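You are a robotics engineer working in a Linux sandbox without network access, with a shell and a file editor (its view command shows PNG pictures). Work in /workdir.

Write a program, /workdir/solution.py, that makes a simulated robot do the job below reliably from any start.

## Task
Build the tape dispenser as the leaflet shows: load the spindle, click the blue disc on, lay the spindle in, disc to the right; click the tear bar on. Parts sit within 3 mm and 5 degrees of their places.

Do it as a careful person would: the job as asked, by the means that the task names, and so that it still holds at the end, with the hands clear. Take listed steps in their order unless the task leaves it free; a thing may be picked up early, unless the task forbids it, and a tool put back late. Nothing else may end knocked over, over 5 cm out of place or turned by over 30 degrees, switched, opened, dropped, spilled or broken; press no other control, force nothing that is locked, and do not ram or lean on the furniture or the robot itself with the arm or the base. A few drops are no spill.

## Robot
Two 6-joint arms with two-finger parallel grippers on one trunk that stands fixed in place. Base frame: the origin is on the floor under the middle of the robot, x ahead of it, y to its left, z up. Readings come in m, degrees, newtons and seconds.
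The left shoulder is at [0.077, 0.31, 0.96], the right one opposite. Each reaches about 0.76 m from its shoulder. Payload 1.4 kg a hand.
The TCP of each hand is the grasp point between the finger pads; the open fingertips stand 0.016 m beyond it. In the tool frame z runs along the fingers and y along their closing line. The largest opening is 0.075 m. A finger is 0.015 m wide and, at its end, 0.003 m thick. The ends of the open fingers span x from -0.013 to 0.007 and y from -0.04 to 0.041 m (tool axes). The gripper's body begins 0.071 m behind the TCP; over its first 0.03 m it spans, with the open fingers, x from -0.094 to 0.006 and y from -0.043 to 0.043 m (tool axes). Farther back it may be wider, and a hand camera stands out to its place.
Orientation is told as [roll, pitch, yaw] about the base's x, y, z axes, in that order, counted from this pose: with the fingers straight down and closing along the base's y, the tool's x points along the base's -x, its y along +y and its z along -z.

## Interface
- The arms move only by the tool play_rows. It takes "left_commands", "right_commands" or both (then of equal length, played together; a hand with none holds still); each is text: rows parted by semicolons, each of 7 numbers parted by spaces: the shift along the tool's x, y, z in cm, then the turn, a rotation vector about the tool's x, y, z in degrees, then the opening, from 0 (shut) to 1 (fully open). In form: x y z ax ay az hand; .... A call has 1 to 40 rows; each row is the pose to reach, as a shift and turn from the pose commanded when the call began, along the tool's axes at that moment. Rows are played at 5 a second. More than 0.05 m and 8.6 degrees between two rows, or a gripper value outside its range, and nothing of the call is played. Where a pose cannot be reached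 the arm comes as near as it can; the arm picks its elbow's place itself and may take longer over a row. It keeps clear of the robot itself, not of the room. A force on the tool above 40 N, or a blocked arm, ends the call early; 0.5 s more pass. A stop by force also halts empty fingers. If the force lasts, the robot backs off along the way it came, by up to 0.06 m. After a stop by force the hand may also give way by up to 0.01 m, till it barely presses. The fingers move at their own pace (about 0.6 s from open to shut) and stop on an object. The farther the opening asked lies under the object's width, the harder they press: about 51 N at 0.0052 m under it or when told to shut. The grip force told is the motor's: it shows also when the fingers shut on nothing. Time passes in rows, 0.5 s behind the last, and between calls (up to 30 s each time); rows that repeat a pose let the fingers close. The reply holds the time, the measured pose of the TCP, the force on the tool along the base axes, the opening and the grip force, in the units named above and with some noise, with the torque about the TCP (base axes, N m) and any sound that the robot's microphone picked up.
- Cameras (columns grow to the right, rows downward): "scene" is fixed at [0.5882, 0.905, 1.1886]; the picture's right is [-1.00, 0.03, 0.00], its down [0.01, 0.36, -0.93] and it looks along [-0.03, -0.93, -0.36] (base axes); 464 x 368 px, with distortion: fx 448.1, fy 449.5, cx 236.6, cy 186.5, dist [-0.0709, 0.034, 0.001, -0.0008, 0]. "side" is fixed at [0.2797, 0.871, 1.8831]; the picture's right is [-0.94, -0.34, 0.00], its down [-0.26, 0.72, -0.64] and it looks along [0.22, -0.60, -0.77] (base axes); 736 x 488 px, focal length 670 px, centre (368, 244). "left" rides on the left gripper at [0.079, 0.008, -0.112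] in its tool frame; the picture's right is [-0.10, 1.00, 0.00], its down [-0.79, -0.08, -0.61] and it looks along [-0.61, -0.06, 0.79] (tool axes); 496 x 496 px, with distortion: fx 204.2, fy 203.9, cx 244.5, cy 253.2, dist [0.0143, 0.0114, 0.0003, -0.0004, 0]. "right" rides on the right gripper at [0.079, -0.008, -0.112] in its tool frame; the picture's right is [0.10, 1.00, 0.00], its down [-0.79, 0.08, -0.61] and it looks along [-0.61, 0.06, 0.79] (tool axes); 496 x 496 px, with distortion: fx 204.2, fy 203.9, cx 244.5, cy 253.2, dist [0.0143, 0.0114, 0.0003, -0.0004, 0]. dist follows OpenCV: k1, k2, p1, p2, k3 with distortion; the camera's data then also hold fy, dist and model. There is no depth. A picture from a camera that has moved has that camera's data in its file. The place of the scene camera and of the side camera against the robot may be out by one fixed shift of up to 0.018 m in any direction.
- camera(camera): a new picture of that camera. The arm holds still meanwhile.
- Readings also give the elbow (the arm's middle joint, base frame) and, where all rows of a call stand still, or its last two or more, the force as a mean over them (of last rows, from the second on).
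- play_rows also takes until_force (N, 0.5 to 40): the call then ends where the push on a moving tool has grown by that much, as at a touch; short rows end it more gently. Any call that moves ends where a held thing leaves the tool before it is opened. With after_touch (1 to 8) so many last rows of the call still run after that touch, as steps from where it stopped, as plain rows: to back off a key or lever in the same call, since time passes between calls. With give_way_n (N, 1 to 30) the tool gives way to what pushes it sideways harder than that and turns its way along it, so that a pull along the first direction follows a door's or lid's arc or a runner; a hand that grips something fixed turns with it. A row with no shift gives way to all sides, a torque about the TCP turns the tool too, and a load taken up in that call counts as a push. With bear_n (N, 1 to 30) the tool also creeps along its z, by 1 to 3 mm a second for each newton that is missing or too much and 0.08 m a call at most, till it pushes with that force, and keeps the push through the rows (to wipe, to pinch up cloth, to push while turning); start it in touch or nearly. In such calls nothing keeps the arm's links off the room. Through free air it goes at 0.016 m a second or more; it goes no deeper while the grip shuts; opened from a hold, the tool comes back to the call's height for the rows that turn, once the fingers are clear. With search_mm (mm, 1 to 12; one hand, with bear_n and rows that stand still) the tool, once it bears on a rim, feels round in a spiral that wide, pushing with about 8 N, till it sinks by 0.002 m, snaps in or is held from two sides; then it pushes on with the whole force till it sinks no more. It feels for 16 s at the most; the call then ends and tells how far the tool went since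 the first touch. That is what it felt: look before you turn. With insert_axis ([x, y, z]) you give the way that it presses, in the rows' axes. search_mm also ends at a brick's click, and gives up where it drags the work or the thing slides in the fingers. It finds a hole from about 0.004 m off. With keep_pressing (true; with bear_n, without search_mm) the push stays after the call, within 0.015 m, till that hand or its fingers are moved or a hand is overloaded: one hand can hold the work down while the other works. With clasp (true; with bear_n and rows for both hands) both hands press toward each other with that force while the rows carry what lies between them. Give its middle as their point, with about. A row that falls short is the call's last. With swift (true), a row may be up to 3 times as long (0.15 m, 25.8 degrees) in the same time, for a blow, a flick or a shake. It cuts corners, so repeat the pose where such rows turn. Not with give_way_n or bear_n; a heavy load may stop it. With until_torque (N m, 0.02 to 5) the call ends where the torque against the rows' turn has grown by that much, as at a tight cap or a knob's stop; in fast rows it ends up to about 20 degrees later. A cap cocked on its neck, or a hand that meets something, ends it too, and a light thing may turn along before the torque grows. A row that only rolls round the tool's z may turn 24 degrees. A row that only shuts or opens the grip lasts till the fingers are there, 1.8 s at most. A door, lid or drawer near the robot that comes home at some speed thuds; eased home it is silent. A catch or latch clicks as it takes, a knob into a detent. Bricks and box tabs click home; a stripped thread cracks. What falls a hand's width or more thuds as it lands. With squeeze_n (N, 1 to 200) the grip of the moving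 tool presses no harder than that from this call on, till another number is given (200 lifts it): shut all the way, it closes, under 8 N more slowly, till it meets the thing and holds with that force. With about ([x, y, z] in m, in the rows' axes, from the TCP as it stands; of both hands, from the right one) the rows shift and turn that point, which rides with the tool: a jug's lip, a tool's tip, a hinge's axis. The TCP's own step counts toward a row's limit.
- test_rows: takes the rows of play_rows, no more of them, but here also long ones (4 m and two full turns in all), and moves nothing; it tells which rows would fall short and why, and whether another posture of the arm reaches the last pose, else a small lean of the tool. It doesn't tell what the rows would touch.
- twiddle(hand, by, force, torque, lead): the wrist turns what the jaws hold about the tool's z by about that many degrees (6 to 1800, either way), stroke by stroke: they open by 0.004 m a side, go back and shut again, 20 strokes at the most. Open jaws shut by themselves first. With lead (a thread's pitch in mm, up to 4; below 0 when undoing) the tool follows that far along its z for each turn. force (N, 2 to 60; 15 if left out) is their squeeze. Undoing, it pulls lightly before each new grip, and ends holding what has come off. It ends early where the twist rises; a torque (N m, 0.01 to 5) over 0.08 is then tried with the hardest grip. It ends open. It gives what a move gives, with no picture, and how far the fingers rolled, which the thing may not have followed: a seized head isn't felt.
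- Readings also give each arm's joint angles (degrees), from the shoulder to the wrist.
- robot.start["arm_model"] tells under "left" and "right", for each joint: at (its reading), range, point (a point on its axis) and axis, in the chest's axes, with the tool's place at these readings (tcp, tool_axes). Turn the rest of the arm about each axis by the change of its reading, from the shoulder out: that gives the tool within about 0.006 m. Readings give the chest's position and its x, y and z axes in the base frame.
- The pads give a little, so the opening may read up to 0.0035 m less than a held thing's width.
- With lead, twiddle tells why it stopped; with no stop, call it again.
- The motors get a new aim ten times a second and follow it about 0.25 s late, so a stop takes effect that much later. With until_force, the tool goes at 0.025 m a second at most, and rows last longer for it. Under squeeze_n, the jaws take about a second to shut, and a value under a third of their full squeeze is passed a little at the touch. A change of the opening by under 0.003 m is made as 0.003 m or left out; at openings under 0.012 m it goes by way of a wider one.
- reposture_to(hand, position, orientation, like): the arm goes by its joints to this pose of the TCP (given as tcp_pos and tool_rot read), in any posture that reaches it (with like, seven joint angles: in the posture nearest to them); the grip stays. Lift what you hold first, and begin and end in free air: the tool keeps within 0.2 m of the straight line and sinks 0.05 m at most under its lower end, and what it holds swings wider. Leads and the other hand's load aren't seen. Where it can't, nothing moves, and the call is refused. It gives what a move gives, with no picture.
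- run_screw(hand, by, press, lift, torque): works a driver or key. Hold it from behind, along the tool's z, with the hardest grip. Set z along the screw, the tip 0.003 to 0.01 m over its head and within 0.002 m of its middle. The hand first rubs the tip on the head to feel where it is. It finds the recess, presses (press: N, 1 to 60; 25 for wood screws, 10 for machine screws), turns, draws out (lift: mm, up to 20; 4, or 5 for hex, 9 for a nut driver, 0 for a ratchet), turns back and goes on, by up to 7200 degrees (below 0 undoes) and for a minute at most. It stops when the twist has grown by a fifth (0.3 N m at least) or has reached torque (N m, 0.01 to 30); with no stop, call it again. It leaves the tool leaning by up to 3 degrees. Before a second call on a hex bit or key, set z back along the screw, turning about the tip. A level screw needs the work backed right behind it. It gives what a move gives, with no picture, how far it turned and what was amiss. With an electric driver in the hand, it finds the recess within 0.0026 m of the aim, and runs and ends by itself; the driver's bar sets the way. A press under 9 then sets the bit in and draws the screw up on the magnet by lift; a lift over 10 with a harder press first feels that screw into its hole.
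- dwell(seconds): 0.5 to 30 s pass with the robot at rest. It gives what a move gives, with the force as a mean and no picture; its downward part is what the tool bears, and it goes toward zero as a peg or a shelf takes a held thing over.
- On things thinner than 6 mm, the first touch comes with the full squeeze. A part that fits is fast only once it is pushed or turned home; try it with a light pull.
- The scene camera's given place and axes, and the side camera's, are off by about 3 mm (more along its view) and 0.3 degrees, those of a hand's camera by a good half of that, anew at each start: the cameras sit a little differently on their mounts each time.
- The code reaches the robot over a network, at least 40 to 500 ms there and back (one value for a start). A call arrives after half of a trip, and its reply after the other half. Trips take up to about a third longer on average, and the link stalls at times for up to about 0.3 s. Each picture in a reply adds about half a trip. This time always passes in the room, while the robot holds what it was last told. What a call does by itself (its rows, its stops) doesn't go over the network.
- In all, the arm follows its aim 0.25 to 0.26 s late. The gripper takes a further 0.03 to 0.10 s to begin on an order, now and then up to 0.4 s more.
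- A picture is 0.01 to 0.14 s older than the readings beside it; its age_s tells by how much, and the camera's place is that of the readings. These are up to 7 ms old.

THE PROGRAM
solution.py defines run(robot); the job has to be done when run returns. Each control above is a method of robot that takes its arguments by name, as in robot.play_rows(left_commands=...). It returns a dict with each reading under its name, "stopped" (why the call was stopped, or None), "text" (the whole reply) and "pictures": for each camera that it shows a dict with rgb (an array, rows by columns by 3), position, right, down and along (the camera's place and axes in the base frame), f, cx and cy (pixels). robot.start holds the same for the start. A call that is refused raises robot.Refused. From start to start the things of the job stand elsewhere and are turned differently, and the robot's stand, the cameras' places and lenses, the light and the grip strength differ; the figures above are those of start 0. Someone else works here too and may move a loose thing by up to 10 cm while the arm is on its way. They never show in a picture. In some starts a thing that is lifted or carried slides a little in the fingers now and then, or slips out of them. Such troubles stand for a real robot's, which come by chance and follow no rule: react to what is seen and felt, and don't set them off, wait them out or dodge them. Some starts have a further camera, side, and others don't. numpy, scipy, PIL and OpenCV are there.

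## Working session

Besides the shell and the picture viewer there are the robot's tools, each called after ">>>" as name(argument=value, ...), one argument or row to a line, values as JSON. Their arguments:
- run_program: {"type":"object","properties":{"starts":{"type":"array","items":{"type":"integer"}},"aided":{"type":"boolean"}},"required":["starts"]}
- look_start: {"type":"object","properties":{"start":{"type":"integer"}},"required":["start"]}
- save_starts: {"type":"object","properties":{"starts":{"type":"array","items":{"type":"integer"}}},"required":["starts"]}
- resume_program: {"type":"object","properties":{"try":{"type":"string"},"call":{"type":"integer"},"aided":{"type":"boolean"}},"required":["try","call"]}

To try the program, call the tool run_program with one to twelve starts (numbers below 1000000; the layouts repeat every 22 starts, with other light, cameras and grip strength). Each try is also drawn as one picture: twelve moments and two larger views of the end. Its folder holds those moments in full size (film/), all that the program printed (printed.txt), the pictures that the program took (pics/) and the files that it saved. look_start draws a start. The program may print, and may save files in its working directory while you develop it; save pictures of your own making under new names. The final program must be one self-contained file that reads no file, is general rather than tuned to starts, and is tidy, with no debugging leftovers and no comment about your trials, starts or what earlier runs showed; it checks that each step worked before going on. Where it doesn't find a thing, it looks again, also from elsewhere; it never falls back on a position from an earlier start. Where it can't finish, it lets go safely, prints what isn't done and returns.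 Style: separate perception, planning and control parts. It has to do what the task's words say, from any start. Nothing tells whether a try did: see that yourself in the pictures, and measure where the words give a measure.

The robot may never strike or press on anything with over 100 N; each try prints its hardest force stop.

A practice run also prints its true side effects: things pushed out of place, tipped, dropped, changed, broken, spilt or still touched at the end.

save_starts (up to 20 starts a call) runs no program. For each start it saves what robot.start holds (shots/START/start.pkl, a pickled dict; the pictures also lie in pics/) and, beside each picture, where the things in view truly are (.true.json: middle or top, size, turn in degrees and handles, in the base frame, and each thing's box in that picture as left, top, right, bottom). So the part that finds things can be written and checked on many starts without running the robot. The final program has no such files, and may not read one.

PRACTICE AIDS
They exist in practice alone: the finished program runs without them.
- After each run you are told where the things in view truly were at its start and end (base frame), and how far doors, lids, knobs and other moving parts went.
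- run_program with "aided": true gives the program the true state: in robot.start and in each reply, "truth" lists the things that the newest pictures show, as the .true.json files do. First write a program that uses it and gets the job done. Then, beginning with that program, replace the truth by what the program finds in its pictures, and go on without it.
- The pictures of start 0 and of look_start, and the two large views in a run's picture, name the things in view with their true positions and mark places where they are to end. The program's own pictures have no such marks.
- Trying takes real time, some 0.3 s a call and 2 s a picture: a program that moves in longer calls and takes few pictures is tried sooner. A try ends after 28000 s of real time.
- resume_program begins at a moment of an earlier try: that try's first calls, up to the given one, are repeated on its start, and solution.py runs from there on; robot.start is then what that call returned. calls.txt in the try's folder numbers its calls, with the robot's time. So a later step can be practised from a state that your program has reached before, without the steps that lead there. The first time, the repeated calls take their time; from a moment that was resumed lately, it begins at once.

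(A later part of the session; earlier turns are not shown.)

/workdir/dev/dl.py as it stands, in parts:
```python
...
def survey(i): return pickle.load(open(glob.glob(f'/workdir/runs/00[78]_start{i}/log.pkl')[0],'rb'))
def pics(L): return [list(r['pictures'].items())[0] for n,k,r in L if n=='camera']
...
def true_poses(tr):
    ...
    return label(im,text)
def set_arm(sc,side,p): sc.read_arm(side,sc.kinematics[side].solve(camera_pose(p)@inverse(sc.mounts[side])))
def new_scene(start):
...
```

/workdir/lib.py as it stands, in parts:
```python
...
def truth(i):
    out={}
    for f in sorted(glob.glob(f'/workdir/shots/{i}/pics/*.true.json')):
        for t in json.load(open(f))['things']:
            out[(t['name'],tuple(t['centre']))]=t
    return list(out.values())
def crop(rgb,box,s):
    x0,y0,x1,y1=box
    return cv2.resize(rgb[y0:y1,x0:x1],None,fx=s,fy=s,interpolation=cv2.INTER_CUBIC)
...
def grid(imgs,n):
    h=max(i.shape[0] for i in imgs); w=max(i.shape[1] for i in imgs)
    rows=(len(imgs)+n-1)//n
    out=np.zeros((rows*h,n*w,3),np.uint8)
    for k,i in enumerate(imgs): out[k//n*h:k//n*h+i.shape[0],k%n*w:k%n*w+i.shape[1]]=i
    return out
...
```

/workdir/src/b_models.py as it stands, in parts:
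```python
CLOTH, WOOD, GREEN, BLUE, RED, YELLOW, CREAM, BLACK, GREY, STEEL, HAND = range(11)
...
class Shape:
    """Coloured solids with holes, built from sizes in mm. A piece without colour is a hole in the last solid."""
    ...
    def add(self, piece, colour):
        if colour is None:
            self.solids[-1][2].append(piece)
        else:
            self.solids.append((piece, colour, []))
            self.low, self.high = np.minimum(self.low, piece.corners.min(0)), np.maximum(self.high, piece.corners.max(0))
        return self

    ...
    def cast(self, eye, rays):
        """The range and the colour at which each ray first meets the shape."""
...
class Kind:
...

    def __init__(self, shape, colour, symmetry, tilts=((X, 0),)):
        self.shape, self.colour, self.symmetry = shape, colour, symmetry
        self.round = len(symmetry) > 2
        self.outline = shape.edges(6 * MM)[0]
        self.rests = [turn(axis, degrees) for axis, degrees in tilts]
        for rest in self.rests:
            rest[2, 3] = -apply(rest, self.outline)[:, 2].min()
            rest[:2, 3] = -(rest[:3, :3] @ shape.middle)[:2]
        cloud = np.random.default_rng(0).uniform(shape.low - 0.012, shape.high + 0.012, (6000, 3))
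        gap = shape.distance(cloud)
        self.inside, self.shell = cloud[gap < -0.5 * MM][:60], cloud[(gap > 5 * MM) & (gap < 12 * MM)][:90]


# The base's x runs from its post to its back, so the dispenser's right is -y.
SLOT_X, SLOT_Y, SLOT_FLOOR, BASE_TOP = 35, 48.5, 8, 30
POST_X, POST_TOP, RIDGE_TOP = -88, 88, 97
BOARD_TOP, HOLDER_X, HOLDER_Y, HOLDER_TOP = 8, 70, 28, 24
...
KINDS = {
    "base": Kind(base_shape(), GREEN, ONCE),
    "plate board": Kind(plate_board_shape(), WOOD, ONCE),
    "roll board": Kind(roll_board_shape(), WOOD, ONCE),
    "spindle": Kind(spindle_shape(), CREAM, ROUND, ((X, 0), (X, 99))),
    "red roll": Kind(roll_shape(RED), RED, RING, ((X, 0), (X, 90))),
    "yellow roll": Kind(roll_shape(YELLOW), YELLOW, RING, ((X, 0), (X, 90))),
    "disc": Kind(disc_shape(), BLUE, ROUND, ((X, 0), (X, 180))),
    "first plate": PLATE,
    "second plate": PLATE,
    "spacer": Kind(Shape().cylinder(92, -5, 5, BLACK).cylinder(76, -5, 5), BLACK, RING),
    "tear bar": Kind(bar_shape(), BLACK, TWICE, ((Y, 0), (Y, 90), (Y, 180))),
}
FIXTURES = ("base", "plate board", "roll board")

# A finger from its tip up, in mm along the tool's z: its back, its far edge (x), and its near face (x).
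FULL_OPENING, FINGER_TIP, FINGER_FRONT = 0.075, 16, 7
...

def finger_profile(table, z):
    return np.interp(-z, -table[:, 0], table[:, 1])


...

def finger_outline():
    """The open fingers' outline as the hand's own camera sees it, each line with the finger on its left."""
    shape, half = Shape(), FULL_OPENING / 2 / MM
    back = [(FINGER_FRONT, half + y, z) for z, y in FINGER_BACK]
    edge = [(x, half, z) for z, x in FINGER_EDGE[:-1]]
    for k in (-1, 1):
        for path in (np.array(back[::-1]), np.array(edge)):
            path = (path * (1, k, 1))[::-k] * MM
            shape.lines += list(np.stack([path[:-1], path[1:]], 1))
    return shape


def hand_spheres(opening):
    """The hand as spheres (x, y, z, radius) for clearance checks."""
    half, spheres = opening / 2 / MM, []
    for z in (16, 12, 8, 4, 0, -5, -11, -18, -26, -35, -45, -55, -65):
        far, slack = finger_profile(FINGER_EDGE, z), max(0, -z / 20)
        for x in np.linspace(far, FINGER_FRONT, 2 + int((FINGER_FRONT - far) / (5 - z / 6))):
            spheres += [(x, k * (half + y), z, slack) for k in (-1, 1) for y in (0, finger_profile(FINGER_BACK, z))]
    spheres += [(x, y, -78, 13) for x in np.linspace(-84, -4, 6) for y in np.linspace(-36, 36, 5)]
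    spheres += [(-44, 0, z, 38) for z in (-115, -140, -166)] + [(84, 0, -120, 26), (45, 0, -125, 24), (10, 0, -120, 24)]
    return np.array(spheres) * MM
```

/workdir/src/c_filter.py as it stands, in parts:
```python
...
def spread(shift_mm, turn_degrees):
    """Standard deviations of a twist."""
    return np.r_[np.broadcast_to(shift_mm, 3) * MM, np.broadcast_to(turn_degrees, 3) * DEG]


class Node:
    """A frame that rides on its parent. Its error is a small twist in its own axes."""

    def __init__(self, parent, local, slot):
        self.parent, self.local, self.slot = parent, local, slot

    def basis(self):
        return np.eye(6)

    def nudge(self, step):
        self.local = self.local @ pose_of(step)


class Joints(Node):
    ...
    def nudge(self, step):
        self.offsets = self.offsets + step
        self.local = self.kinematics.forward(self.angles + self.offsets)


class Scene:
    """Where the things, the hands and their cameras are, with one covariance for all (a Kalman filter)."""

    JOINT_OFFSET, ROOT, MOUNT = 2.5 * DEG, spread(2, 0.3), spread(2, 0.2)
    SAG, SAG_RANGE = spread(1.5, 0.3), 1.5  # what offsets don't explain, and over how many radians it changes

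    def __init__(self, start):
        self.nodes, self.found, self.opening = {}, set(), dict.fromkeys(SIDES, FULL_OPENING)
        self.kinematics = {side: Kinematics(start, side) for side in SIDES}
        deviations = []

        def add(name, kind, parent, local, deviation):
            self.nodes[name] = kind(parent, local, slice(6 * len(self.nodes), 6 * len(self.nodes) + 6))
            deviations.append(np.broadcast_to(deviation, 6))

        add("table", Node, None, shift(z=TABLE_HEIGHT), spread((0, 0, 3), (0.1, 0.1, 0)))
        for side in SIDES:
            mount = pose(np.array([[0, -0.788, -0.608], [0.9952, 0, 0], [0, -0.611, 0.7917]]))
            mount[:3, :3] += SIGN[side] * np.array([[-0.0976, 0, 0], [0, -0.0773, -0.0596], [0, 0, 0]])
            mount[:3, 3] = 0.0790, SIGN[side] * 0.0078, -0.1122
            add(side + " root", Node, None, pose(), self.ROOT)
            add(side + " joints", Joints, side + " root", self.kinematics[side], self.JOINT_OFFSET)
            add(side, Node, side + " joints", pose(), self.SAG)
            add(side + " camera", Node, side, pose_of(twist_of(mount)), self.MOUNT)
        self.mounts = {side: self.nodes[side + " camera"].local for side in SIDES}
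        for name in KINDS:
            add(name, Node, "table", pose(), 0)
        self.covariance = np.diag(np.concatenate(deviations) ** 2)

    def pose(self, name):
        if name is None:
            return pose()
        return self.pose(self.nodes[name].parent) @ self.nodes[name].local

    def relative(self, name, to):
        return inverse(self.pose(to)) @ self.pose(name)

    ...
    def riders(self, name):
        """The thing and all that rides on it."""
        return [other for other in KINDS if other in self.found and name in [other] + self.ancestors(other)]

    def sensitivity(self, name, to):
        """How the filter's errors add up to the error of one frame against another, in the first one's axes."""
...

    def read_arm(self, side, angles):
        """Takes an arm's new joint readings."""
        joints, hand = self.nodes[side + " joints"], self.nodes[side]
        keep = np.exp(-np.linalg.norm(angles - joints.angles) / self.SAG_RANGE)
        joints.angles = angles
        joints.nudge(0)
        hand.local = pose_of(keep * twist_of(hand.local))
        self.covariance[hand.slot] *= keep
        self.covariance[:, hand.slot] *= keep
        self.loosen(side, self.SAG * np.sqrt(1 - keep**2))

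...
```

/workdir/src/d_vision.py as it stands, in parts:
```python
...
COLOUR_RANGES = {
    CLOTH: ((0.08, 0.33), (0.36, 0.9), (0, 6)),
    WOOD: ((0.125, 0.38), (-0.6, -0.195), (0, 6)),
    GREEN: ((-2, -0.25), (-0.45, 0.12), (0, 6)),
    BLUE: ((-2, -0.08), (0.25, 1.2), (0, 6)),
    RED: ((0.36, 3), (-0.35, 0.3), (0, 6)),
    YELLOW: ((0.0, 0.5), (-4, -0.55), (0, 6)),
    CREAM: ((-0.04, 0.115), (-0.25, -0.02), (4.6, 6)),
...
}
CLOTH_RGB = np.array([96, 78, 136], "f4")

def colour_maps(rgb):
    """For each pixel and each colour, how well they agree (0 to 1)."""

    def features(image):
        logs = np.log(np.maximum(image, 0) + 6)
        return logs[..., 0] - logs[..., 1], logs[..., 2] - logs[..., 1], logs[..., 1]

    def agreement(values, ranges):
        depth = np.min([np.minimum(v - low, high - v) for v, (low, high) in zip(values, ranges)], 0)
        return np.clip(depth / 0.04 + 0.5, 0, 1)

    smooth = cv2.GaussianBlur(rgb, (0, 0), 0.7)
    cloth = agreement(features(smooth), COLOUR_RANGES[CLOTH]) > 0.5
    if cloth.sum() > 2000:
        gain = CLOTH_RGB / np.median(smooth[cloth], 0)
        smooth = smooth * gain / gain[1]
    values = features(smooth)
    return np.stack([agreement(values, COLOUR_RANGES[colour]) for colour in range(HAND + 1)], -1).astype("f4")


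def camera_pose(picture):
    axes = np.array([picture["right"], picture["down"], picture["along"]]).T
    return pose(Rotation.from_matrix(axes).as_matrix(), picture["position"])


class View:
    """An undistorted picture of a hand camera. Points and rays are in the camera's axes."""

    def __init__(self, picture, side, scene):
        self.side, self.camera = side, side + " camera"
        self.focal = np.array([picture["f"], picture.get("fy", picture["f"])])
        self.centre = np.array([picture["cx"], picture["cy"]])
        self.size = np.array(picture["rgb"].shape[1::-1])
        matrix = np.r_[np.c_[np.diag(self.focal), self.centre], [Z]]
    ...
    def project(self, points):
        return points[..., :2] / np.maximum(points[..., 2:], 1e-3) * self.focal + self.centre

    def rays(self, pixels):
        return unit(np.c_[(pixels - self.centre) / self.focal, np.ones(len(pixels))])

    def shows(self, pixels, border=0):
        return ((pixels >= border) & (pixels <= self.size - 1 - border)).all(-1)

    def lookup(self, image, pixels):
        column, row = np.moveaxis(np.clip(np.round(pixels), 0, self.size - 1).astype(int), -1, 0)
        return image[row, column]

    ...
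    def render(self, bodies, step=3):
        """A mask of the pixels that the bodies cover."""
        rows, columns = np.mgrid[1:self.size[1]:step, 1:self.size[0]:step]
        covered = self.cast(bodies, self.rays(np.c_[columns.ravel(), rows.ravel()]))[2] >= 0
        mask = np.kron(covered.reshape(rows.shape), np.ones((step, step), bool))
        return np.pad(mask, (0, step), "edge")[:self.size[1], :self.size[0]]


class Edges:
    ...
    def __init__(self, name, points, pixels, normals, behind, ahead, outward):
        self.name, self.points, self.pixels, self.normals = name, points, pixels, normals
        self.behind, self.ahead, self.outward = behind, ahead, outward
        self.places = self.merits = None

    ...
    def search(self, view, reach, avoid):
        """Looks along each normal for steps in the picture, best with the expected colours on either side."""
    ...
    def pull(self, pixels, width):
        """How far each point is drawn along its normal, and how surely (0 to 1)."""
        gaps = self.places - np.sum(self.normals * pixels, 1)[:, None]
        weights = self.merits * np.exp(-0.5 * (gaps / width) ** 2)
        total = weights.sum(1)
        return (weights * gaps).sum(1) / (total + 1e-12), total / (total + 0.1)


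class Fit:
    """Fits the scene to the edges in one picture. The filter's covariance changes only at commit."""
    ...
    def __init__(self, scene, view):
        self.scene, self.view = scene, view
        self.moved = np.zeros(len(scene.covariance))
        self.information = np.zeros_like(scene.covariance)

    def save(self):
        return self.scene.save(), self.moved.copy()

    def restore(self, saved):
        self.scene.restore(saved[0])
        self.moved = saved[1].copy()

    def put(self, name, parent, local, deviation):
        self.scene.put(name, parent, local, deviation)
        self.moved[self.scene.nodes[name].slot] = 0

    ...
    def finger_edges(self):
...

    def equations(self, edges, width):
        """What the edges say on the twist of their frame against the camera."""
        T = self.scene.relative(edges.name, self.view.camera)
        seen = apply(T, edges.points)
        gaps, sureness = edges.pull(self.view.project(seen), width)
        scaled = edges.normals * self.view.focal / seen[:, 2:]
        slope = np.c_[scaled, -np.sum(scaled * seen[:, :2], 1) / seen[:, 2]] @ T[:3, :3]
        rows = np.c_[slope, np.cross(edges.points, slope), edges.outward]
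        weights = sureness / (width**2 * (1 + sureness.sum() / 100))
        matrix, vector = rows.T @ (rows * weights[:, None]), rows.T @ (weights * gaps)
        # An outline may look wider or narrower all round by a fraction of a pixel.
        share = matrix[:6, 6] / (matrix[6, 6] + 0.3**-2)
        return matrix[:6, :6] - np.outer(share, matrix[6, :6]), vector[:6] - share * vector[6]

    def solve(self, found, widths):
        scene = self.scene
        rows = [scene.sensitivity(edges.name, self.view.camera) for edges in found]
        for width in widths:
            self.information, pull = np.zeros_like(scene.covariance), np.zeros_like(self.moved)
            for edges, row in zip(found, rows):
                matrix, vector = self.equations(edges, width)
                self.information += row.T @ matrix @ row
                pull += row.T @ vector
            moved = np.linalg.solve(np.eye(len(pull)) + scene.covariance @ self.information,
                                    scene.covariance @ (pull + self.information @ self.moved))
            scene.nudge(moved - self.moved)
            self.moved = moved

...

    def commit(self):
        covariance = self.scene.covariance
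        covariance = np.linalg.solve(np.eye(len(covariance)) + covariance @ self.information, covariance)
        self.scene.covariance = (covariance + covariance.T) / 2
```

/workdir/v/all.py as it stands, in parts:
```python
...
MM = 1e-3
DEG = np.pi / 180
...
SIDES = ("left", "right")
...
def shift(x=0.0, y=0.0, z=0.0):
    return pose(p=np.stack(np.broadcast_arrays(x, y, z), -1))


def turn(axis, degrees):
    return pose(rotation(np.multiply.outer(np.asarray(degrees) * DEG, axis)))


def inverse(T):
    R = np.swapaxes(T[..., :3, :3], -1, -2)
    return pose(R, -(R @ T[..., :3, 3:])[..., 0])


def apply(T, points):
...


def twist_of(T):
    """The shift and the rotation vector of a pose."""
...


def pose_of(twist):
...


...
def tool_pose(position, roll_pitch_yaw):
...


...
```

```bash
cd /workdir; python - <<'EOF'
s=open('src/b_models.py').read()
a=s.index("# A finger from its tip up"); b=s.index("def finger_profile")
s=s[:a]+'''# A finger from its tip up, in mm along the tool's z: how thick it is, and the x of its far edge.
FULL_OPENING, FINGER_TIP, FINGER_FRONT = 0.075, 16, 8
FINGER_BACK = np.array([(16, 3), (-10, 6), (-17, 8), (-54, 24)])
FINGER_EDGE = np.array([(16, -6), (2, -13), (-21, -29), (-48, -50), (-63, -62)])
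# The two lines that bound an open finger in its own camera's picture (x, y beyond the gripping face, z).
FINGER_OUTLINE = (
    [(10.35, 19.74, -52), (10.1, 15.94, -42), (9.86, 12.01, -32), (9.66, 8.92, -24), (9.49, 6.12, -17),
     (9.31, 4.65, -10), (9.01, 2.85, 2), (8.86, 1.96, 8), (8.72, 0.46, 14)],
    [(-5.5, 0.09, 15), (-8.5, -0.33, 9), (-12, -0.93, 2), (-19.4, -0.85, -8), (-29, -0.49, -21), (-50, 0.21, -48)],
)


'''+s[b:]
a=s.index("def finger_outline"); b=s.index("def hand_spheres")
s=s[:a]+'''def finger_outline():
    """The open fingers' outline, each line drawn so that its normal points away from the finger."""
    shape = Shape()
    for k in (-1, 1):
        for line in FINGER_OUTLINE:
            path = ((np.array(line) + 37.45 * Y) * (1, k, 1))[::-k] * MM
            shape.lines += list(np.stack([path[:-1], path[1:]], 1))
    return shape


'''+s[b:]
s=s.replace("def __init__(self, shape, colour, symmetry, tilts=((X, 0),)):\n        self.shape, self.colour, self.symmetry = shape, colour, symmetry","def __init__(self, shape, colours, symmetry, tilts=((X, 0),)):\n        self.shape, self.colours, self.symmetry = shape, np.atleast_1d(colours), symmetry")
open('src/b_models.py','w').write(s)

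s=open('src/c_filter.py').read()
s=s.replace("spread(2, 0.3), spread(2, 0.2)","spread(2, 0.3), spread((1.2, 1.2, 2), 0.12)")
a=s.index("            mount = pose(np.array"); b=s.index('            add(side + " root"')
s=s[:a]+s[b:]
s=s.replace('pose_of(twist_of(mount))','self.mounts[side]').replace('''        self.mounts = {side: self.nodes[side + " camera"].local for side in SIDES}\n''','')
s=s.replace("        deviations = []\n","        self.mounts = {side: inverse(read_pose(start, side)) @ camera_pose(start[\"pictures\"][side]) for side in SIDES}\n        deviations = []\n")
s=s.replace("        self.covariance = np.diag(np.concatenate(deviations) ** 2)\n","""        self.covariance = np.diag(np.concatenate(deviations) ** 2)
        for side in SIDES:
            self.read_arm(side, read_pose(start, side))
""")
s=s.replace('''    def read_arm(self, side, angles):
        """Takes an arm's new joint readings."""
        joints, hand = self.nodes[side + " joints"], self.nodes[side]
''','''    def read_arm(self, side, reading):
        """Takes the tool's pose as the motors read it."""
        joints, hand, angles = self.nodes[side + " joints"], self.nodes[side], self.kinematics[side].solve(reading)
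''')
s=s.replace("class Node:",'''def read_pose(reply, side):
    return tool_pose(reply[side + "_tcp_pos"], reply[side + "_tool_rot"])


def camera_pose(picture):
    axes = np.array([picture["right"], picture["down"], picture["along"]]).T
    return pose(Rotation.from_matrix(axes).as_matrix(), picture["position"])


class Node:''')
open('src/c_filter.py','w').write(s)

s=open('src/d_vision.py').read()
a=s.index("def camera_pose"); b=s.index("class View")
s=s[:a]+s[b:]
s=s.replace("        self.places = self.merits = None","        self.places = self.merits = self.width = None")
a=s.index("    def save(self):"); b=s.index("    def put(self")
s=s[:a]+'''    def save(self):
        return self.scene.save(), self.moved.copy(), dict(self.matched)

    def restore(self, saved):
        self.scene.restore(saved[0])
        self.moved, self.matched = saved[1].copy(), dict(saved[2])

'''+s[b:]
s=s.replace("        self.scene, self.view = scene, view\n        self.moved","        self.scene, self.view, self.matched = scene, view, {}\n        self.moved")
s=s.replace("    def equations(self, edges, width):","    def equations(self, edges):").replace("edges.pull(self.view.project(seen), width)","edges.pull(self.view.project(seen), edges.width)").replace("(width**2 * (1 +","(edges.width**2 * (1 +")
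a=s.index("    def solve(self, found, widths)"); b=s.index("    def commit")
s=s[:a]+'''    def solve(self, active, widths):
        scene = self.scene
        rows = {name: scene.sensitivity(name, self.view.camera) for name in self.matched}
        for width in widths:
            for edges in active:
                edges.width = width
            self.information, pull = np.zeros_like(scene.covariance), np.zeros_like(self.moved)
            for name, edges in self.matched.items():
                matrix, vector = self.equations(edges)
                self.information += rows[name].T @ matrix @ rows[name]
                pull += rows[name].T @ vector
            moved = np.linalg.solve(np.eye(len(pull)) + scene.covariance @ self.information,
                                    scene.covariance @ (pull + self.information @ self.moved))
            scene.nudge(moved - self.moved)
            self.moved = moved

    def run(self, names, first_stage=1, fingers=False):
        """Draws these things onto their edges, from coarse to fine. What was matched before keeps its say."""
        view = self.view
        for reach, widths in self.STAGES[first_stage:]:
            bodies = self.bodies()
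            active = [self.edges(name, bodies, creases=reach < 5) for name in names]
            active = [edges.search(view, reach, view.hidden) for edges in active if len(edges.points) > 5]
            if fingers and len((edges := self.finger_edges()).points) > 20:
                active.append(edges.search(view, min(reach, 10), view.beyond))
            self.drop(names)
            self.matched |= {edges.name: edges for edges in active}
            self.solve(active, widths)

    def drop(self, names):
        self.matched = {name: edges for name, edges in self.matched.items() if name not in names}

    def support(self, names, creases=False):
        """How many edge points of these things should be in sight, and which share of them is."""
        bodies, sure = self.bodies(), [np.zeros(0)]
        for edges in (self.edges(name, bodies, creases) for name in names):
            if len(edges.points):
                sureness = edges.search(self.view, 3, self.view.hidden).pull(edges.pixels, 0.8)[1]
                inward = -np.where(edges.outward < 0, -1, 1)[:, None] * edges.normals
                own, each = np.where(edges.outward < 0, edges.ahead, edges.behind), np.arange(len(sureness))
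                colour = [self.view.lookup(self.view.colours, edges.pixels + k * inward)[each, own] for k in (1, 2, 3)]
                sure.append(sureness * (0.3 + 0.7 * np.max(colour, 0)))
        sure = np.concatenate(sure)
        return len(sure), sure.sum() / max(len(sure), 1)

'''+s[b:]
open('src/d_vision.py','w').write(s)
s=open('dev/dl.py').read()
s=s[:s.index("def set_arm")]+'''def set_arm(sc,side,p): sc.read_arm(side,camera_pose(p)@inverse(sc.mounts[side]))
new_scene=Scene
'''
open('dev/dl.py','w').write(s)
EOF
cat > src/e_finder.py <<'EOF'


WORK_AREA = (0.17, 0.68), (-0.56, 0.56)


class Finder:
    """Brings the scene up to date with one picture: follows known things and finds missing or moved ones."""

    ENOUGH_POINTS, SURE, DOUBTFUL = 20, 0.55, 0.4

    def __init__(self, scene, picture, side):
        scene.read_arm(side, camera_pose(picture) @ inverse(scene.mounts[side]))
        self.scene, self.view = scene, View(picture, side, scene)
        self.fit = Fit(scene, self.view)

    def guesses(self, kind, fixture, count):
        """Resting poses on the table that cover the kind's colours in the picture, the best first."""
        view, colours = self.view, self.view.colours
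        evidence = colours[..., kind.colours].max(-1) - colours[..., CLOTH] - (not fixture) * colours[..., WOOD]
        others = [body for name, body in self.fit.bodies().items() if fixture or name not in FIXTURES]
        evidence = cv2.GaussianBlur(evidence * ~(view.render(others) | view.beyond), (0, 0), 1.2)
        step = max(4 * MM, kind.shape.radius / 12)
        spots = np.stack(np.meshgrid(*(np.arange(*span, step) for span in WORK_AREA), [0 if fixture else 0.008]), -1)
        table = self.scene.relative("table", view.camera)
        spots = spots.reshape(-1, 3)
        shifts = (spots @ table[:3, :3].T).astype("f4")

        def mean_evidence(points, T, chosen):
            pixels = view.project(apply(table @ T, points).astype("f4") + shifts[chosen, None])
            return (view.lookup(evidence, pixels) * view.shows(pixels)).mean(1)

        rated = []
        for rest in kind.rests:
            spins = kind.round and abs(rest[2, 2]) > 0.99
            half = len(kind.symmetry) > 1 and abs(rest[2, 2]) > 0.99
            for T in turn(Z, [0] if spins else np.arange(0, 180 if half else 360, 10)) @ rest:
                chosen = np.flatnonzero(mean_evidence(kind.inside[:8], T, slice(None)) > 0.1)
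                if len(chosen):
                    score = mean_evidence(kind.inside, T, chosen) - 0.7 * mean_evidence(kind.shell, T, chosen)
                    rated += [(score[i], pose(p=spots[chosen[i]]) @ T) for i in np.argsort(-score)[:12]]
        best = []
        for score, T in sorted(rated, key=lambda item: -item[0]):
            if len(best) < count and score > 0.35 and not any(self.alike(kind, T, other) for other in best):
                best.append(T)
        return best

    @staticmethod
    def alike(kind, a, b):
        gap = twist_of(inverse(a) @ b @ kind.symmetry)
        near = np.linalg.norm(gap[:, :3], axis=1) < max(0.02, kind.shape.radius / 3)
        return (near & (np.linalg.norm(gap[:, 3:], axis=1) < 25 * DEG)).any()

    def rating(self, name):
        count, share = self.fit.support(self.scene.riders(name))
        return share * count / (count + 5) if count >= self.ENOUGH_POINTS else 0

    def relocate(self, name):
        """Tries the thing near where it was believed, then wherever the colours suggest. Keeps the best if sure."""
        scene, fit, kind = self.scene, self.fit, KINDS[name]
        before, fixture = fit.save(), name in FIXTURES
        fit.drop([name] + scene.riders(name))
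        scene.found.discard(name)
        trials = []
        for T in self.guesses(kind, fixture, 4):
            loose = spread((25, 25, 0.2), (0.05, 0.05, 10)) if fixture else spread((20, 20, 8), (10, 10, 10))
            trials.append((T, np.kron(np.eye(2), np.abs(T[:3, :3].T)) @ loose))
        fresh, best = fit.save(), (self.SURE, before)
        self.log = []
        for T, loose in trials:
            fit.restore(fresh)
            fit.put(name, "table", T, loose)
            fit.run(scene.riders(name), 0 if fixture else 1)
            rating = self.rating(name)
            self.log.append((rating, scene.pose(name)))
            if rating > best[0]:
                best = rating, fit.save()
        fit.restore(best[1])
        return best[1] is not before
EOF
cat > dev/t3.py <<'EOF'
from dl import *
ORDER=['base','roll board','plate board','red roll','yellow roll','disc','spindle','spacer','tear bar']
def err(sc,n,TP):
    T=sc.pose(n); G,tilt=TP[n]; k=KINDS[n]; m=np.r_[k.shape.middle,1]
    if n=='tear bar': m=np.array([0,0,.0075,1])
    if n=='base': m[2]=0
    return np.linalg.norm((T@m-G@m)[:3])*1000
for i in map(int,sys.argv[1:]):
    L=survey(i); sc=Scene(L[0][2]); TP=true_poses(lib.truth(i)); print('start',i)
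    for j,(side,p) in enumerate(pics(L)[:2]):
        t=time.time(); F=Finder(sc,p,side); F.fit.run([n for n in KINDS if n in sc.found],0,True); out=''
        for n in ORDER:
            if n not in sc.found:
                if n=='plate board' and side=='left': continue
                if n in('disc','tear bar') and side=='left': continue
                F.relocate(n); out+=' %s['%n[:3]+' '.join('%.2f%s'%(r,'' if np.linalg.norm((T@np.r_[KINDS[n].shape.middle,1]-TP[n][0]@np.r_[KINDS[n].shape.middle,1])[:2])<.03 else 'x') for r,T in F.log)+']'
                if n=='plate board' and n in sc.found:
                    for k,m in ((1,'first plate'),(-1,'second plate')): F.fit.put(m,n,shift(HOLDER_X*MM,k*HOLDER_Y*MM,BOARD_TOP*MM),spread(.5,1))
        F.fit.run([n for n in KINDS if n in sc.found],2,True); F.fit.commit(); print(' %.1fs'%(time.time()-t),out)
    print('   ',' '.join('%s %.0f'%(n[:3],err(sc,n,TP)) if n in sc.found else n.upper() for n in ORDER))
EOF
cd dev; python t3.py 0 1 2 3 4 5 6 7
```

```text
start 0
 2.6s  bas[0.08x 0.76 0.17x 0.76] rol[0.44 0.12x 0.35 0.47] red[0.26 0.67 0.25x 0.29x] yel[0.19x 0.52 0.16x 0.20x] spi[0.10 0.18 0.19 0.47] spa[0.52 0.30x 0.22x]
 5.7s  rol[0.56 0.05x 0.24x 0.51] pla[0.77 0.75 0.32x 0.41x] yel[0.72 0.14x 0.12x 0.14x] dis[0.44 0.44] spi[0.22 0.34 0.72 0.27] spa[0.63 0.10x 0.35x 0.14x] tea[0.50x 0.43x 0.45x 0.10x]
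    bas 20 rol 16 pla 24 red 11 yel 15 DISC spi 18 spa 15 TEAR BAR
start 1
 2.2s  bas[0.47 0.28x 0.17x 0.10x] rol[0.23x 0.48 0.23x 0.41x] red[] yel[0.24 0.43x 0.22x 0.14x] spi[0.18x 0.18x 0.12x 0.24] spa[0.54 0.19x 0.16x]
 5.1s  bas[0.43 0.42x 0.69 0.10x] rol[0.49x 0.51x 0.06x 0.08x] pla[0.69x 0.47x 0.23x 0.71] red[] yel[0.10x 0.58 0.09x 0.11x] dis[0.62 0.63] spi[0.17 0.09 0.15 0.09] spa[0.46] tea[0.70 0.68 0.59 0.56]
    bas 20 ROLL BOARD pla 15 RED ROLL yel 21 dis 17 SPINDLE SPACER tea 13
start 2
 2.6s  bas[0.85 0.85 0.23x 0.10x] rol[0.08 0.12 0.43 0.11] red[0.63 0.23 0.16 0.11] yel[0.26 0.47 0.25 0.23] spi[0.16 0.18 0.22 0.17] spa[0.62 0.18x 0.16x 0.14x]
 4.6s  rol[0.03x 0.49 0.17x 0.29x] pla[0.35x 0.65 0.14x 0.06x] yel[0.43 0.10x 0.06] dis[0.53 0.55 0.58] spi[0.08x 0.11x 0.11x 0.10x] tea[0.38 0.59 0.70 0.58]
    bas 6 ROLL BOARD pla 7 red 7 YELLOW ROLL dis 12 SPINDLE spa 8 tea 4
start 3
 2.8s  bas[0.82 0.12x 0.82 0.61] rol[0.59 0.42 0.16 0.61] red[0.23 0.70 0.17 0.21x] yel[0.28 0.80 0.31x 0.31] spi[0.19 0.25 0.14 0.24] spa[0.61 0.20x 0.17x]
 4.2s  pla[0.67 0.70 0.11x 0.70] dis[0.62 0.57 0.54] spi[0.11x 0.17x 0.14x 0.18x] tea[0.47x 0.59x 0.47 0.57x]
    bas 11 rol 9 pla 11 red 7 yel 10 dis 16 SPINDLE spa 11 tea 207
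start 4
 2.4s  bas[0.83 0.83x 0.83 0.14] rol[0.46 0.34 0.47 0.35] red[0.36] yel[0.50 0.16x 0.11x 0.14x] spi[0.16 0.16 0.11 0.22] spa[0.56 0.20x 0.16x]
 5.1s  rol[0.48 0.38 0.03x 0.36] pla[0.34x 0.13x 0.74 0.34x] red[] yel[0.59] dis[0.54 0.44 0.47] spi[0.24 0.15 0.38 0.12x] tea[0.70 0.70 0.59 0.73]
    bas 6 ROLL BOARD pla 6 RED ROLL yel 10 DISC SPINDLE spa 9 tea 5
start 5
 2.3s  bas[0.32x 0.10x 0.24x 0.13x] rol[0.32x 0.53 0.22 0.30x] red[0.32 0.66 0.27 0.28x] yel[0.53 0.16x 0.16x 0.23x] spi[0.12 0.09 0.23 0.21] spa[0.42 0.21x 0.23x 0.20x]
 4.5s  bas[0.48 0.49 0.76 0.48] rol[0.06x 0.52 0.50 0.37x] pla[0.44x 0.73 0.73 0.41x] yel[0.11x 0.59 0.09x 0.18x] dis[0.63 0.59] spi[0.05 0.18 0.19 0.58] spa[0.60] tea[0.67 0.73 0.69 0.70]
    bas 4 ROLL BOARD pla 4 red 5 yel 11 dis 11 spi 8 spa 6 tea 6
start 6
 2.4s  bas[0.81 0.81 0.59 0.17] rol[0.52 0.54 0.10 0.13x] red[0.61] yel[0.54 0.20x 0.13x 0.21] spi[0.13 0.09 0.21 0.26] spa[0.18x 0.18x 0.36 0.21x]
 4.8s  rol[0.43 0.06x 0.47 0.11] pla[0.71 0.10x 0.27x 0.69] yel[0.50 0.24x 0.15x] dis[0.39 0.35] spi[0.09 0.19 0.57 0.22] spa[0.31 0.32x] tea[0.60 0.63 0.67 0.60]
    bas 4 ROLL BOARD pla 9 red 1 YELLOW ROLL DISC spi 10 SPACER tea 8
start 7
 2.5s  bas[0.72 0.10x 0.30x 0.08x] rol[0.43 0.12 0.19 0.45] red[0.49 0.23 0.19] yel[0.19x 0.50 0.19x 0.25x] spi[0.05 0.23 0.10 0.16] spa[0.15x 0.30]
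 5.5s  rol[0.46 0.03x 0.08x 0.48] pla[0.62 0.08x 0.62 0.08] red[0.25x 0.30 0.16x 0.25] yel[0.63 0.10x 0.18x 0.09x] dis[0.60 0.58 0.30 0.40] spi[0.09 0.04 0.19 0.20] spa[0.42 0.25x 0.28x 0.31x] tea[0.59 0.67 0.54 0.65]
    bas 12 ROLL BOARD pla 11 RED ROLL yel 15 dis 15 SPINDLE SPACER tea 9
```

```bash
cd /workdir/dev; cat > t4.py <<'EOF'
from dl import *
COL=np.array([(90,40,160),(200,140,60),(0,200,100),(0,100,255),(255,0,0),(255,255,0),(255,255,220),(40,40,40),(130,130,130),(190,200,255),(70,70,70)])
ims=[]
for i,j in ((1,0),(4,0),(7,1)):
    L=survey(i); sc=Scene(L[0][2]); side,p=pics(L)[j]; F=Finder(sc,p,side); v=F.view
    c=COL[v.colours.argmax(-1)]*(v.colours.max(-1,keepdims=True)>0.3)+(v.colours.max(-1,keepdims=True)<=0.3)*np.array([255,0,255])
    im=np.clip(crop(v.rgb,(0,0,496,260),1.6),0,255).astype('u1')
    for n in ('base','red roll','spindle','roll board'):
        print(n,len(KINDS[n].inside),len(KINDS[n].shell))
        for T in F.guesses(KINDS[n],n in FIXTURES,1):
            for q in v.project(apply(sc.relative('table',v.camera)@T,KINDS[n].outline))*1.6: cv2.circle(im,tuple(np.round(q).astype(int)),1,(0,255,255),-1)
    ims+=[im,cv2.resize(c[:260].astype('u1'),None,fx=1.6,fy=1.6,interpolation=0)]
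save('a',grid(ims,2))
EOF
python t4.py | head -4
```

```text
base 60 90
red roll 60 90
spindle 60 90
roll board 60 90
```

View /workdir/v/a.png

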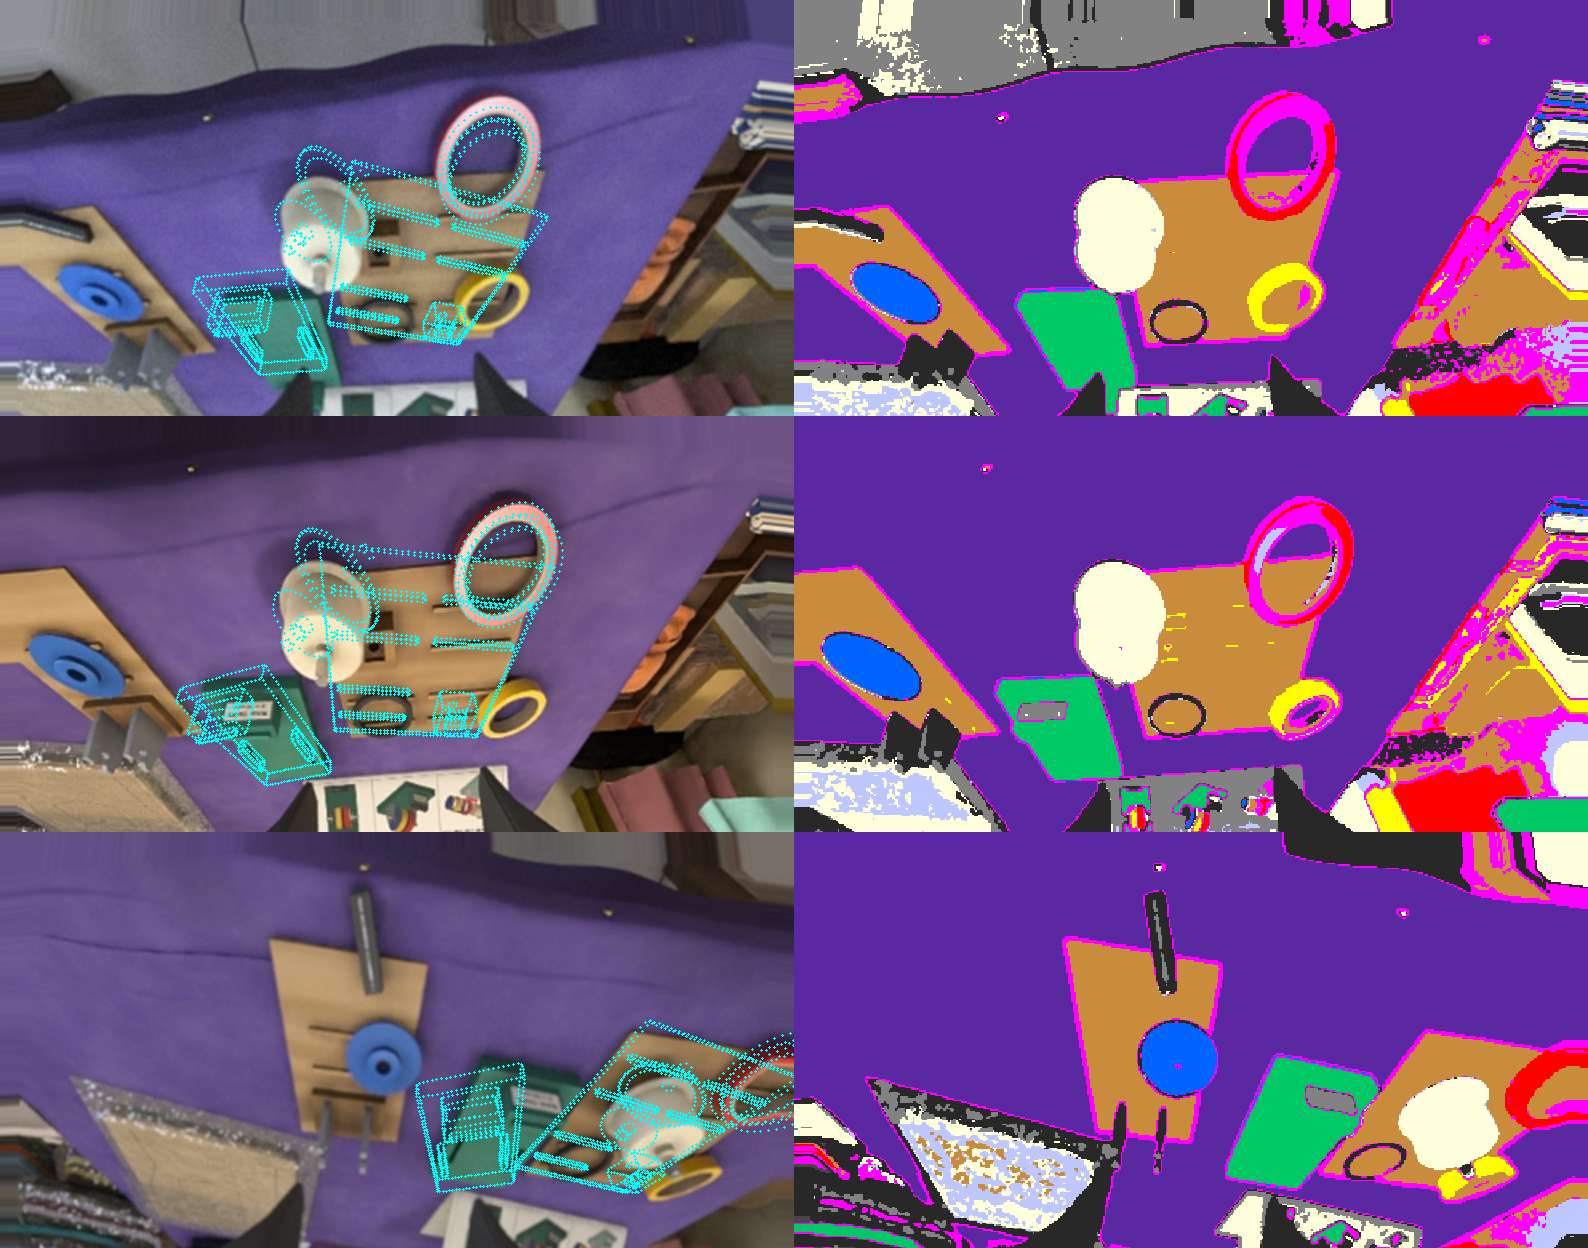

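```bash
cd /workdir; python - <<'EOF'
s=open('src/e_finder.py').read()
a=s.index("    def guesses"); b=s.index("    @staticmethod")
s=s[:a]+'''    def evidence(self, kind, fixture):
        """Per pixel: 1 for the kind's colour, -1 for what it would lie on, 0 where other things explain it."""
        view, colours = self.view, self.view.colours
        own = colours[..., kind.colours].max(-1)
        ground = colours[..., CLOTH] if fixture else colours[..., [CLOTH, WOOD, GREEN]].max(-1)
        others = [body for name, body in self.fit.bodies().items() if fixture or name not in FIXTURES]
        return ((own - ground) * ~(view.render(others) | view.beyond)).astype("f4")

    def blobs(self, kind, evidence, count):
        """Spots on the table where the kind's colour gathers in a patch of about its size."""
        view, radius = self.view, kind.shape.radius
        table = self.scene.relative("table", view.camera)
        spots = np.stack(np.meshgrid(*(np.arange(*span, radius / 6) for span in WORK_AREA), [0]), -1).reshape(-1, 3)
        colour, spokes = cv2.GaussianBlur(np.maximum(evidence, 0), (0, 0), 2), turn(Z, np.arange(0, 360, 22.5))[:, :3, 0]

        def share(*radii):
            ring = np.concatenate([spokes * radius * r for r in radii]) + kind.rests[0][:3] @ [*kind.shape.middle, 1]
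            pixels = view.project(apply(table, spots[:, None] + ring))
            return (view.lookup(colour, pixels) * view.shows(pixels)).mean(1)

        score, best = share(0.15, 0.35, 0.5, 0.65) - share(1.1, 1.4), []
        while len(best) < count and score.max() > 0.03:
            best.append(spots[score.argmax()])
            score[np.linalg.norm(spots - best[-1], axis=1) < 1.2 * radius] = 0
        return best

    def match(self, kind, T, evidence):
        """Slides the silhouette of the kind at pose T over the evidence. Gives the best score and its pose."""
        view, table = self.view, self.scene.relative("table", self.view.camera)
        outline = view.project(apply(table @ T, kind.outline))
        low, high = np.maximum(outline.min(0), -100), np.minimum(outline.max(0), view.size + 100)
        if (high - low).min() < 3:
            return 0, T
        step, border, slide = np.sqrt(np.prod(high - low)) / 32, 3, 14
        counts = ((high - low) / step).astype(int) + 2 * (border + slide) + 2
        grid = np.stack(np.meshgrid(*map(np.arange, counts)), -1) * step + low - (border + slide) * step
        inner = grid[slide:-slide, slide:-slide]
        covered = view.cast([(kind.shape, table @ T)], view.rays(inner.reshape(-1, 2)))[2] >= 0
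        covered = covered.reshape(inner.shape[:2]).astype("f4")
        surround = cv2.dilate(covered, np.ones((2 * border + 1,) * 2)) - covered
        patch = cv2.remap(evidence, grid.astype("f4"), None, cv2.INTER_LINEAR)
        scores = cv2.matchTemplate(patch, covered, cv2.TM_CCORR) / (covered.sum() + 1)
        scores -= 0.6 * cv2.matchTemplate(np.maximum(patch, 0), surround, cv2.TM_CCORR) / (surround.sum() + 1)
        offset = (np.array(np.unravel_index(scores.argmax(), scores.shape))[::-1] - slide) * step
        middle, eye = apply(T, kind.shape.middle[None]), inverse(table)[:3, 3]
        ray = view.rays(view.project(apply(table, middle)) + offset)[0] @ table[:3, :3]
        return scores.max(), pose(p=eye + ray * (middle[0, 2] - eye[2]) / min(ray[2], -0.05) - middle[0]) @ T

    def guesses(self, kind, fixture, count):
        """Resting poses on the table whose silhouettes cover the kind's colour, the best first."""
        evidence, rated = self.evidence(kind, fixture), []
        for spot in self.blobs(kind, evidence, 2 if fixture else 4):
            for rest in kind.rests:
                upright = abs(rest[2, 2]) > 0.99
                span = 360 / len(kind.symmetry) if upright else 360
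                for T in pose(p=spot + (not fixture) * BOARD_TOP * MM * Z) @ turn(Z, np.arange(0, span, 15)) @ rest:
                    rated.append(self.match(kind, T, evidence))
        rated = [self.match(kind, T, evidence) for _, T in sorted(rated, key=lambda item: -item[0])[:8 * count]]
        rated.sort(key=lambda item: -item[0])
        best = []
        for score, T in rated:
            inside = all(low < x < high for x, (low, high) in zip(T[:2, 3], WORK_AREA))
            if inside and score > max(0.15, 0.6 * rated[0][0]) and not any(self.alike(kind, T, other) for other in best):
                best.append(T)
        return best[:count]

'''+s[b:]
s=s.replace("self.fit.support(self.scene.riders(name))","self.fit.support(self.scene.riders(name), creases=name in FIXTURES)").replace("20, 0.55, 0.4","20, 0.45, 0.35")
open('src/e_finder.py','w').write(s)
s=open('src/b_models.py').read()
a=s.index("        cloud = np.random"); b=s.index("\n\n# The base's x runs")
s=s[:a]+s[b:]
open('src/b_models.py','w').write(s)
s=open('src/d_vision.py').read()
s=s.replace("    RED: ((0.36, 3), (-0.35, 0.3), (0, 6)),\n","    RED: ((0.36, 3), (-0.35, 0.3), (0, 6)),\n").replace("CLOTH_RGB =","RED_SHEEN = (0.14, 0.5), (-0.11, 0.1), (4.9, 6)\nCLOTH_RGB =")
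s=s.replace("""    return np.stack([agreement(values, COLOUR_RANGES[colour]) for colour in range(HAND + 1)], -1).astype("f4")""","""    maps = np.stack([agreement(values, COLOUR_RANGES[colour]) for colour in range(HAND + 1)], -1).astype("f4")
    maps[..., RED] = np.maximum(maps[..., RED], agreement(values, RED_SHEEN))
    return maps""")
open('src/d_vision.py','w').write(s)
s=open('dev/t3.py').read()
s=s.replace("['base','roll board','plate board','red roll','yellow roll','disc','spindle','spacer','tear bar']","['base','spindle','red roll','yellow roll','disc','roll board','plate board','spacer','tear bar']")
open('dev/t3.py','w').write(s)
EOF
cd dev; export OMP_NUM_THREADS=1 OPENBLAS_NUM_THREADS=1; python t3.py 0 1 2 3 4 5 6 7
```

```text
start 0
 1.7s  bas[0.77 0.37x 0.20x 0.19x] spi[0.60 0.44 0.46 0.41] red[0.67 0.24] yel[0.53 0.32] rol[0.72 0.54 0.39 0.42] spa[0.15x]
 1.3s  dis[0.60 0.60] pla[0.57 0.65] spa[0.09x 0.08x] tea[0.30x 0.27x 0.20x 0.12x]
    bas 9 spi 7 red 7 yel 10 dis 11 rol 8 pla 11 SPACER TEAR BAR
start 1
 1.6s  bas[0.41 0.74 0.41] spi[0.63 0.28 0.27 0.31] red[0.44] yel[0.56 0.32] rol[0.67 0.55 0.41 0.39] spa[0.20x]
 1.3s  red[] dis[0.58 0.62] pla[0.51 0.62] spa[0.16x 0.16x] tea[0.27x 0.30x 0.33x 0.29x]
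    bas 10 spi 7 RED ROLL yel 1 dis 19 rol 3 pla 14 SPACER TEAR BAR
start 2
 1.7s  bas[0.82 0.51 0.82] spi[0.67 0.36 0.25 0.32] red[0.62] yel[0.49 0.27] rol[0.67 0.59 0.39 0.38] spa[0.80 0.12x]
 1.2s  dis[0.60 0.58] pla[0.56 0.46] tea[0.63 0.61 0.65 0.46]
    bas 7 spi 6 red 10 yel 12 dis 9 rol 8 pla 8 spa 9 tea 6
start 3
 1.7s  bas[0.82 0.50 0.82 0.49] spi[0.58 0.32 0.31 0.25] red[0.66] yel[0.64 0.18] rol[0.75 0.65 0.44 0.45] spa[0.15x 0.21x]
 1.2s  dis[0.63 0.57] pla[0.59 0.50] spa[0.22x 0.22x] tea[0.31x 0.31x 0.33x 0.27x]
    bas 9 spi 8 red 9 yel 11 dis 13 rol 9 pla 9 SPACER TEAR BAR
start 4
 1.6s  bas[0.82 0.54 0.82] spi[0.64 0.33 0.47 0.32] red[0.49] yel[0.49] rol[0.59 0.74 0.37 0.40] spa[0.18x 0.26x]
 1.2s  dis[0.57 0.59] pla[0.70 0.53] spa[0.20x 0.27x 0.28x] tea[0.73 0.64 0.72 0.71]
    bas 4 spi 3 red 9 yel 6 dis 9 rol 4 pla 5 SPACER tea 7
start 5
 1.7s  bas[0.79 0.31 0.77 0.38] spi[0.60 0.41 0.44 0.24] red[0.66] yel[0.54] rol[0.75 0.61 0.45 0.43] spa[0.18x 0.22x]
 1.2s  dis[0.58 0.58] pla[0.54 0.71] spa[0.78] tea[0.00x 0.00x 0.00x 0.73]
    bas 10 spi 9 red 10 yel 13 dis 13 rol 11 pla 10 spa 16 tea 8
start 6
 1.6s  bas[0.81 0.52 0.52 0.81] spi[0.58 0.41 0.45 0.29] red[0.65] yel[0.55] rol[0.59 0.74 0.45 0.47] spa[0.18x 0.32x]
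 1.2s  dis[0.56 0.58] pla[0.54 0.68] spa[0.22x 0.33x 0.34x] tea[0.14x 0.32x 0.31x 0.32x]
    bas 8 spi 6 red 4 yel 10 dis 11 rol 6 pla 11 SPACER TEAR BAR
start 7
 1.7s  bas[0.74 0.45 0.74 0.23] spi[0.60 0.34 0.37 0.27] red[0.51] yel[0.49] rol[0.69 0.57 0.41 0.43] spa[0.16x 0.17x]
 1.3s  dis[0.60 0.63] pla[0.50 0.69] spa[0.27x 0.33x] tea[0.29x 0.36x 0.20x 0.29x]
    bas 3 spi 1 red 6 yel 6 dis 6 rol 3 pla 2 SPACER TEAR BAR
```

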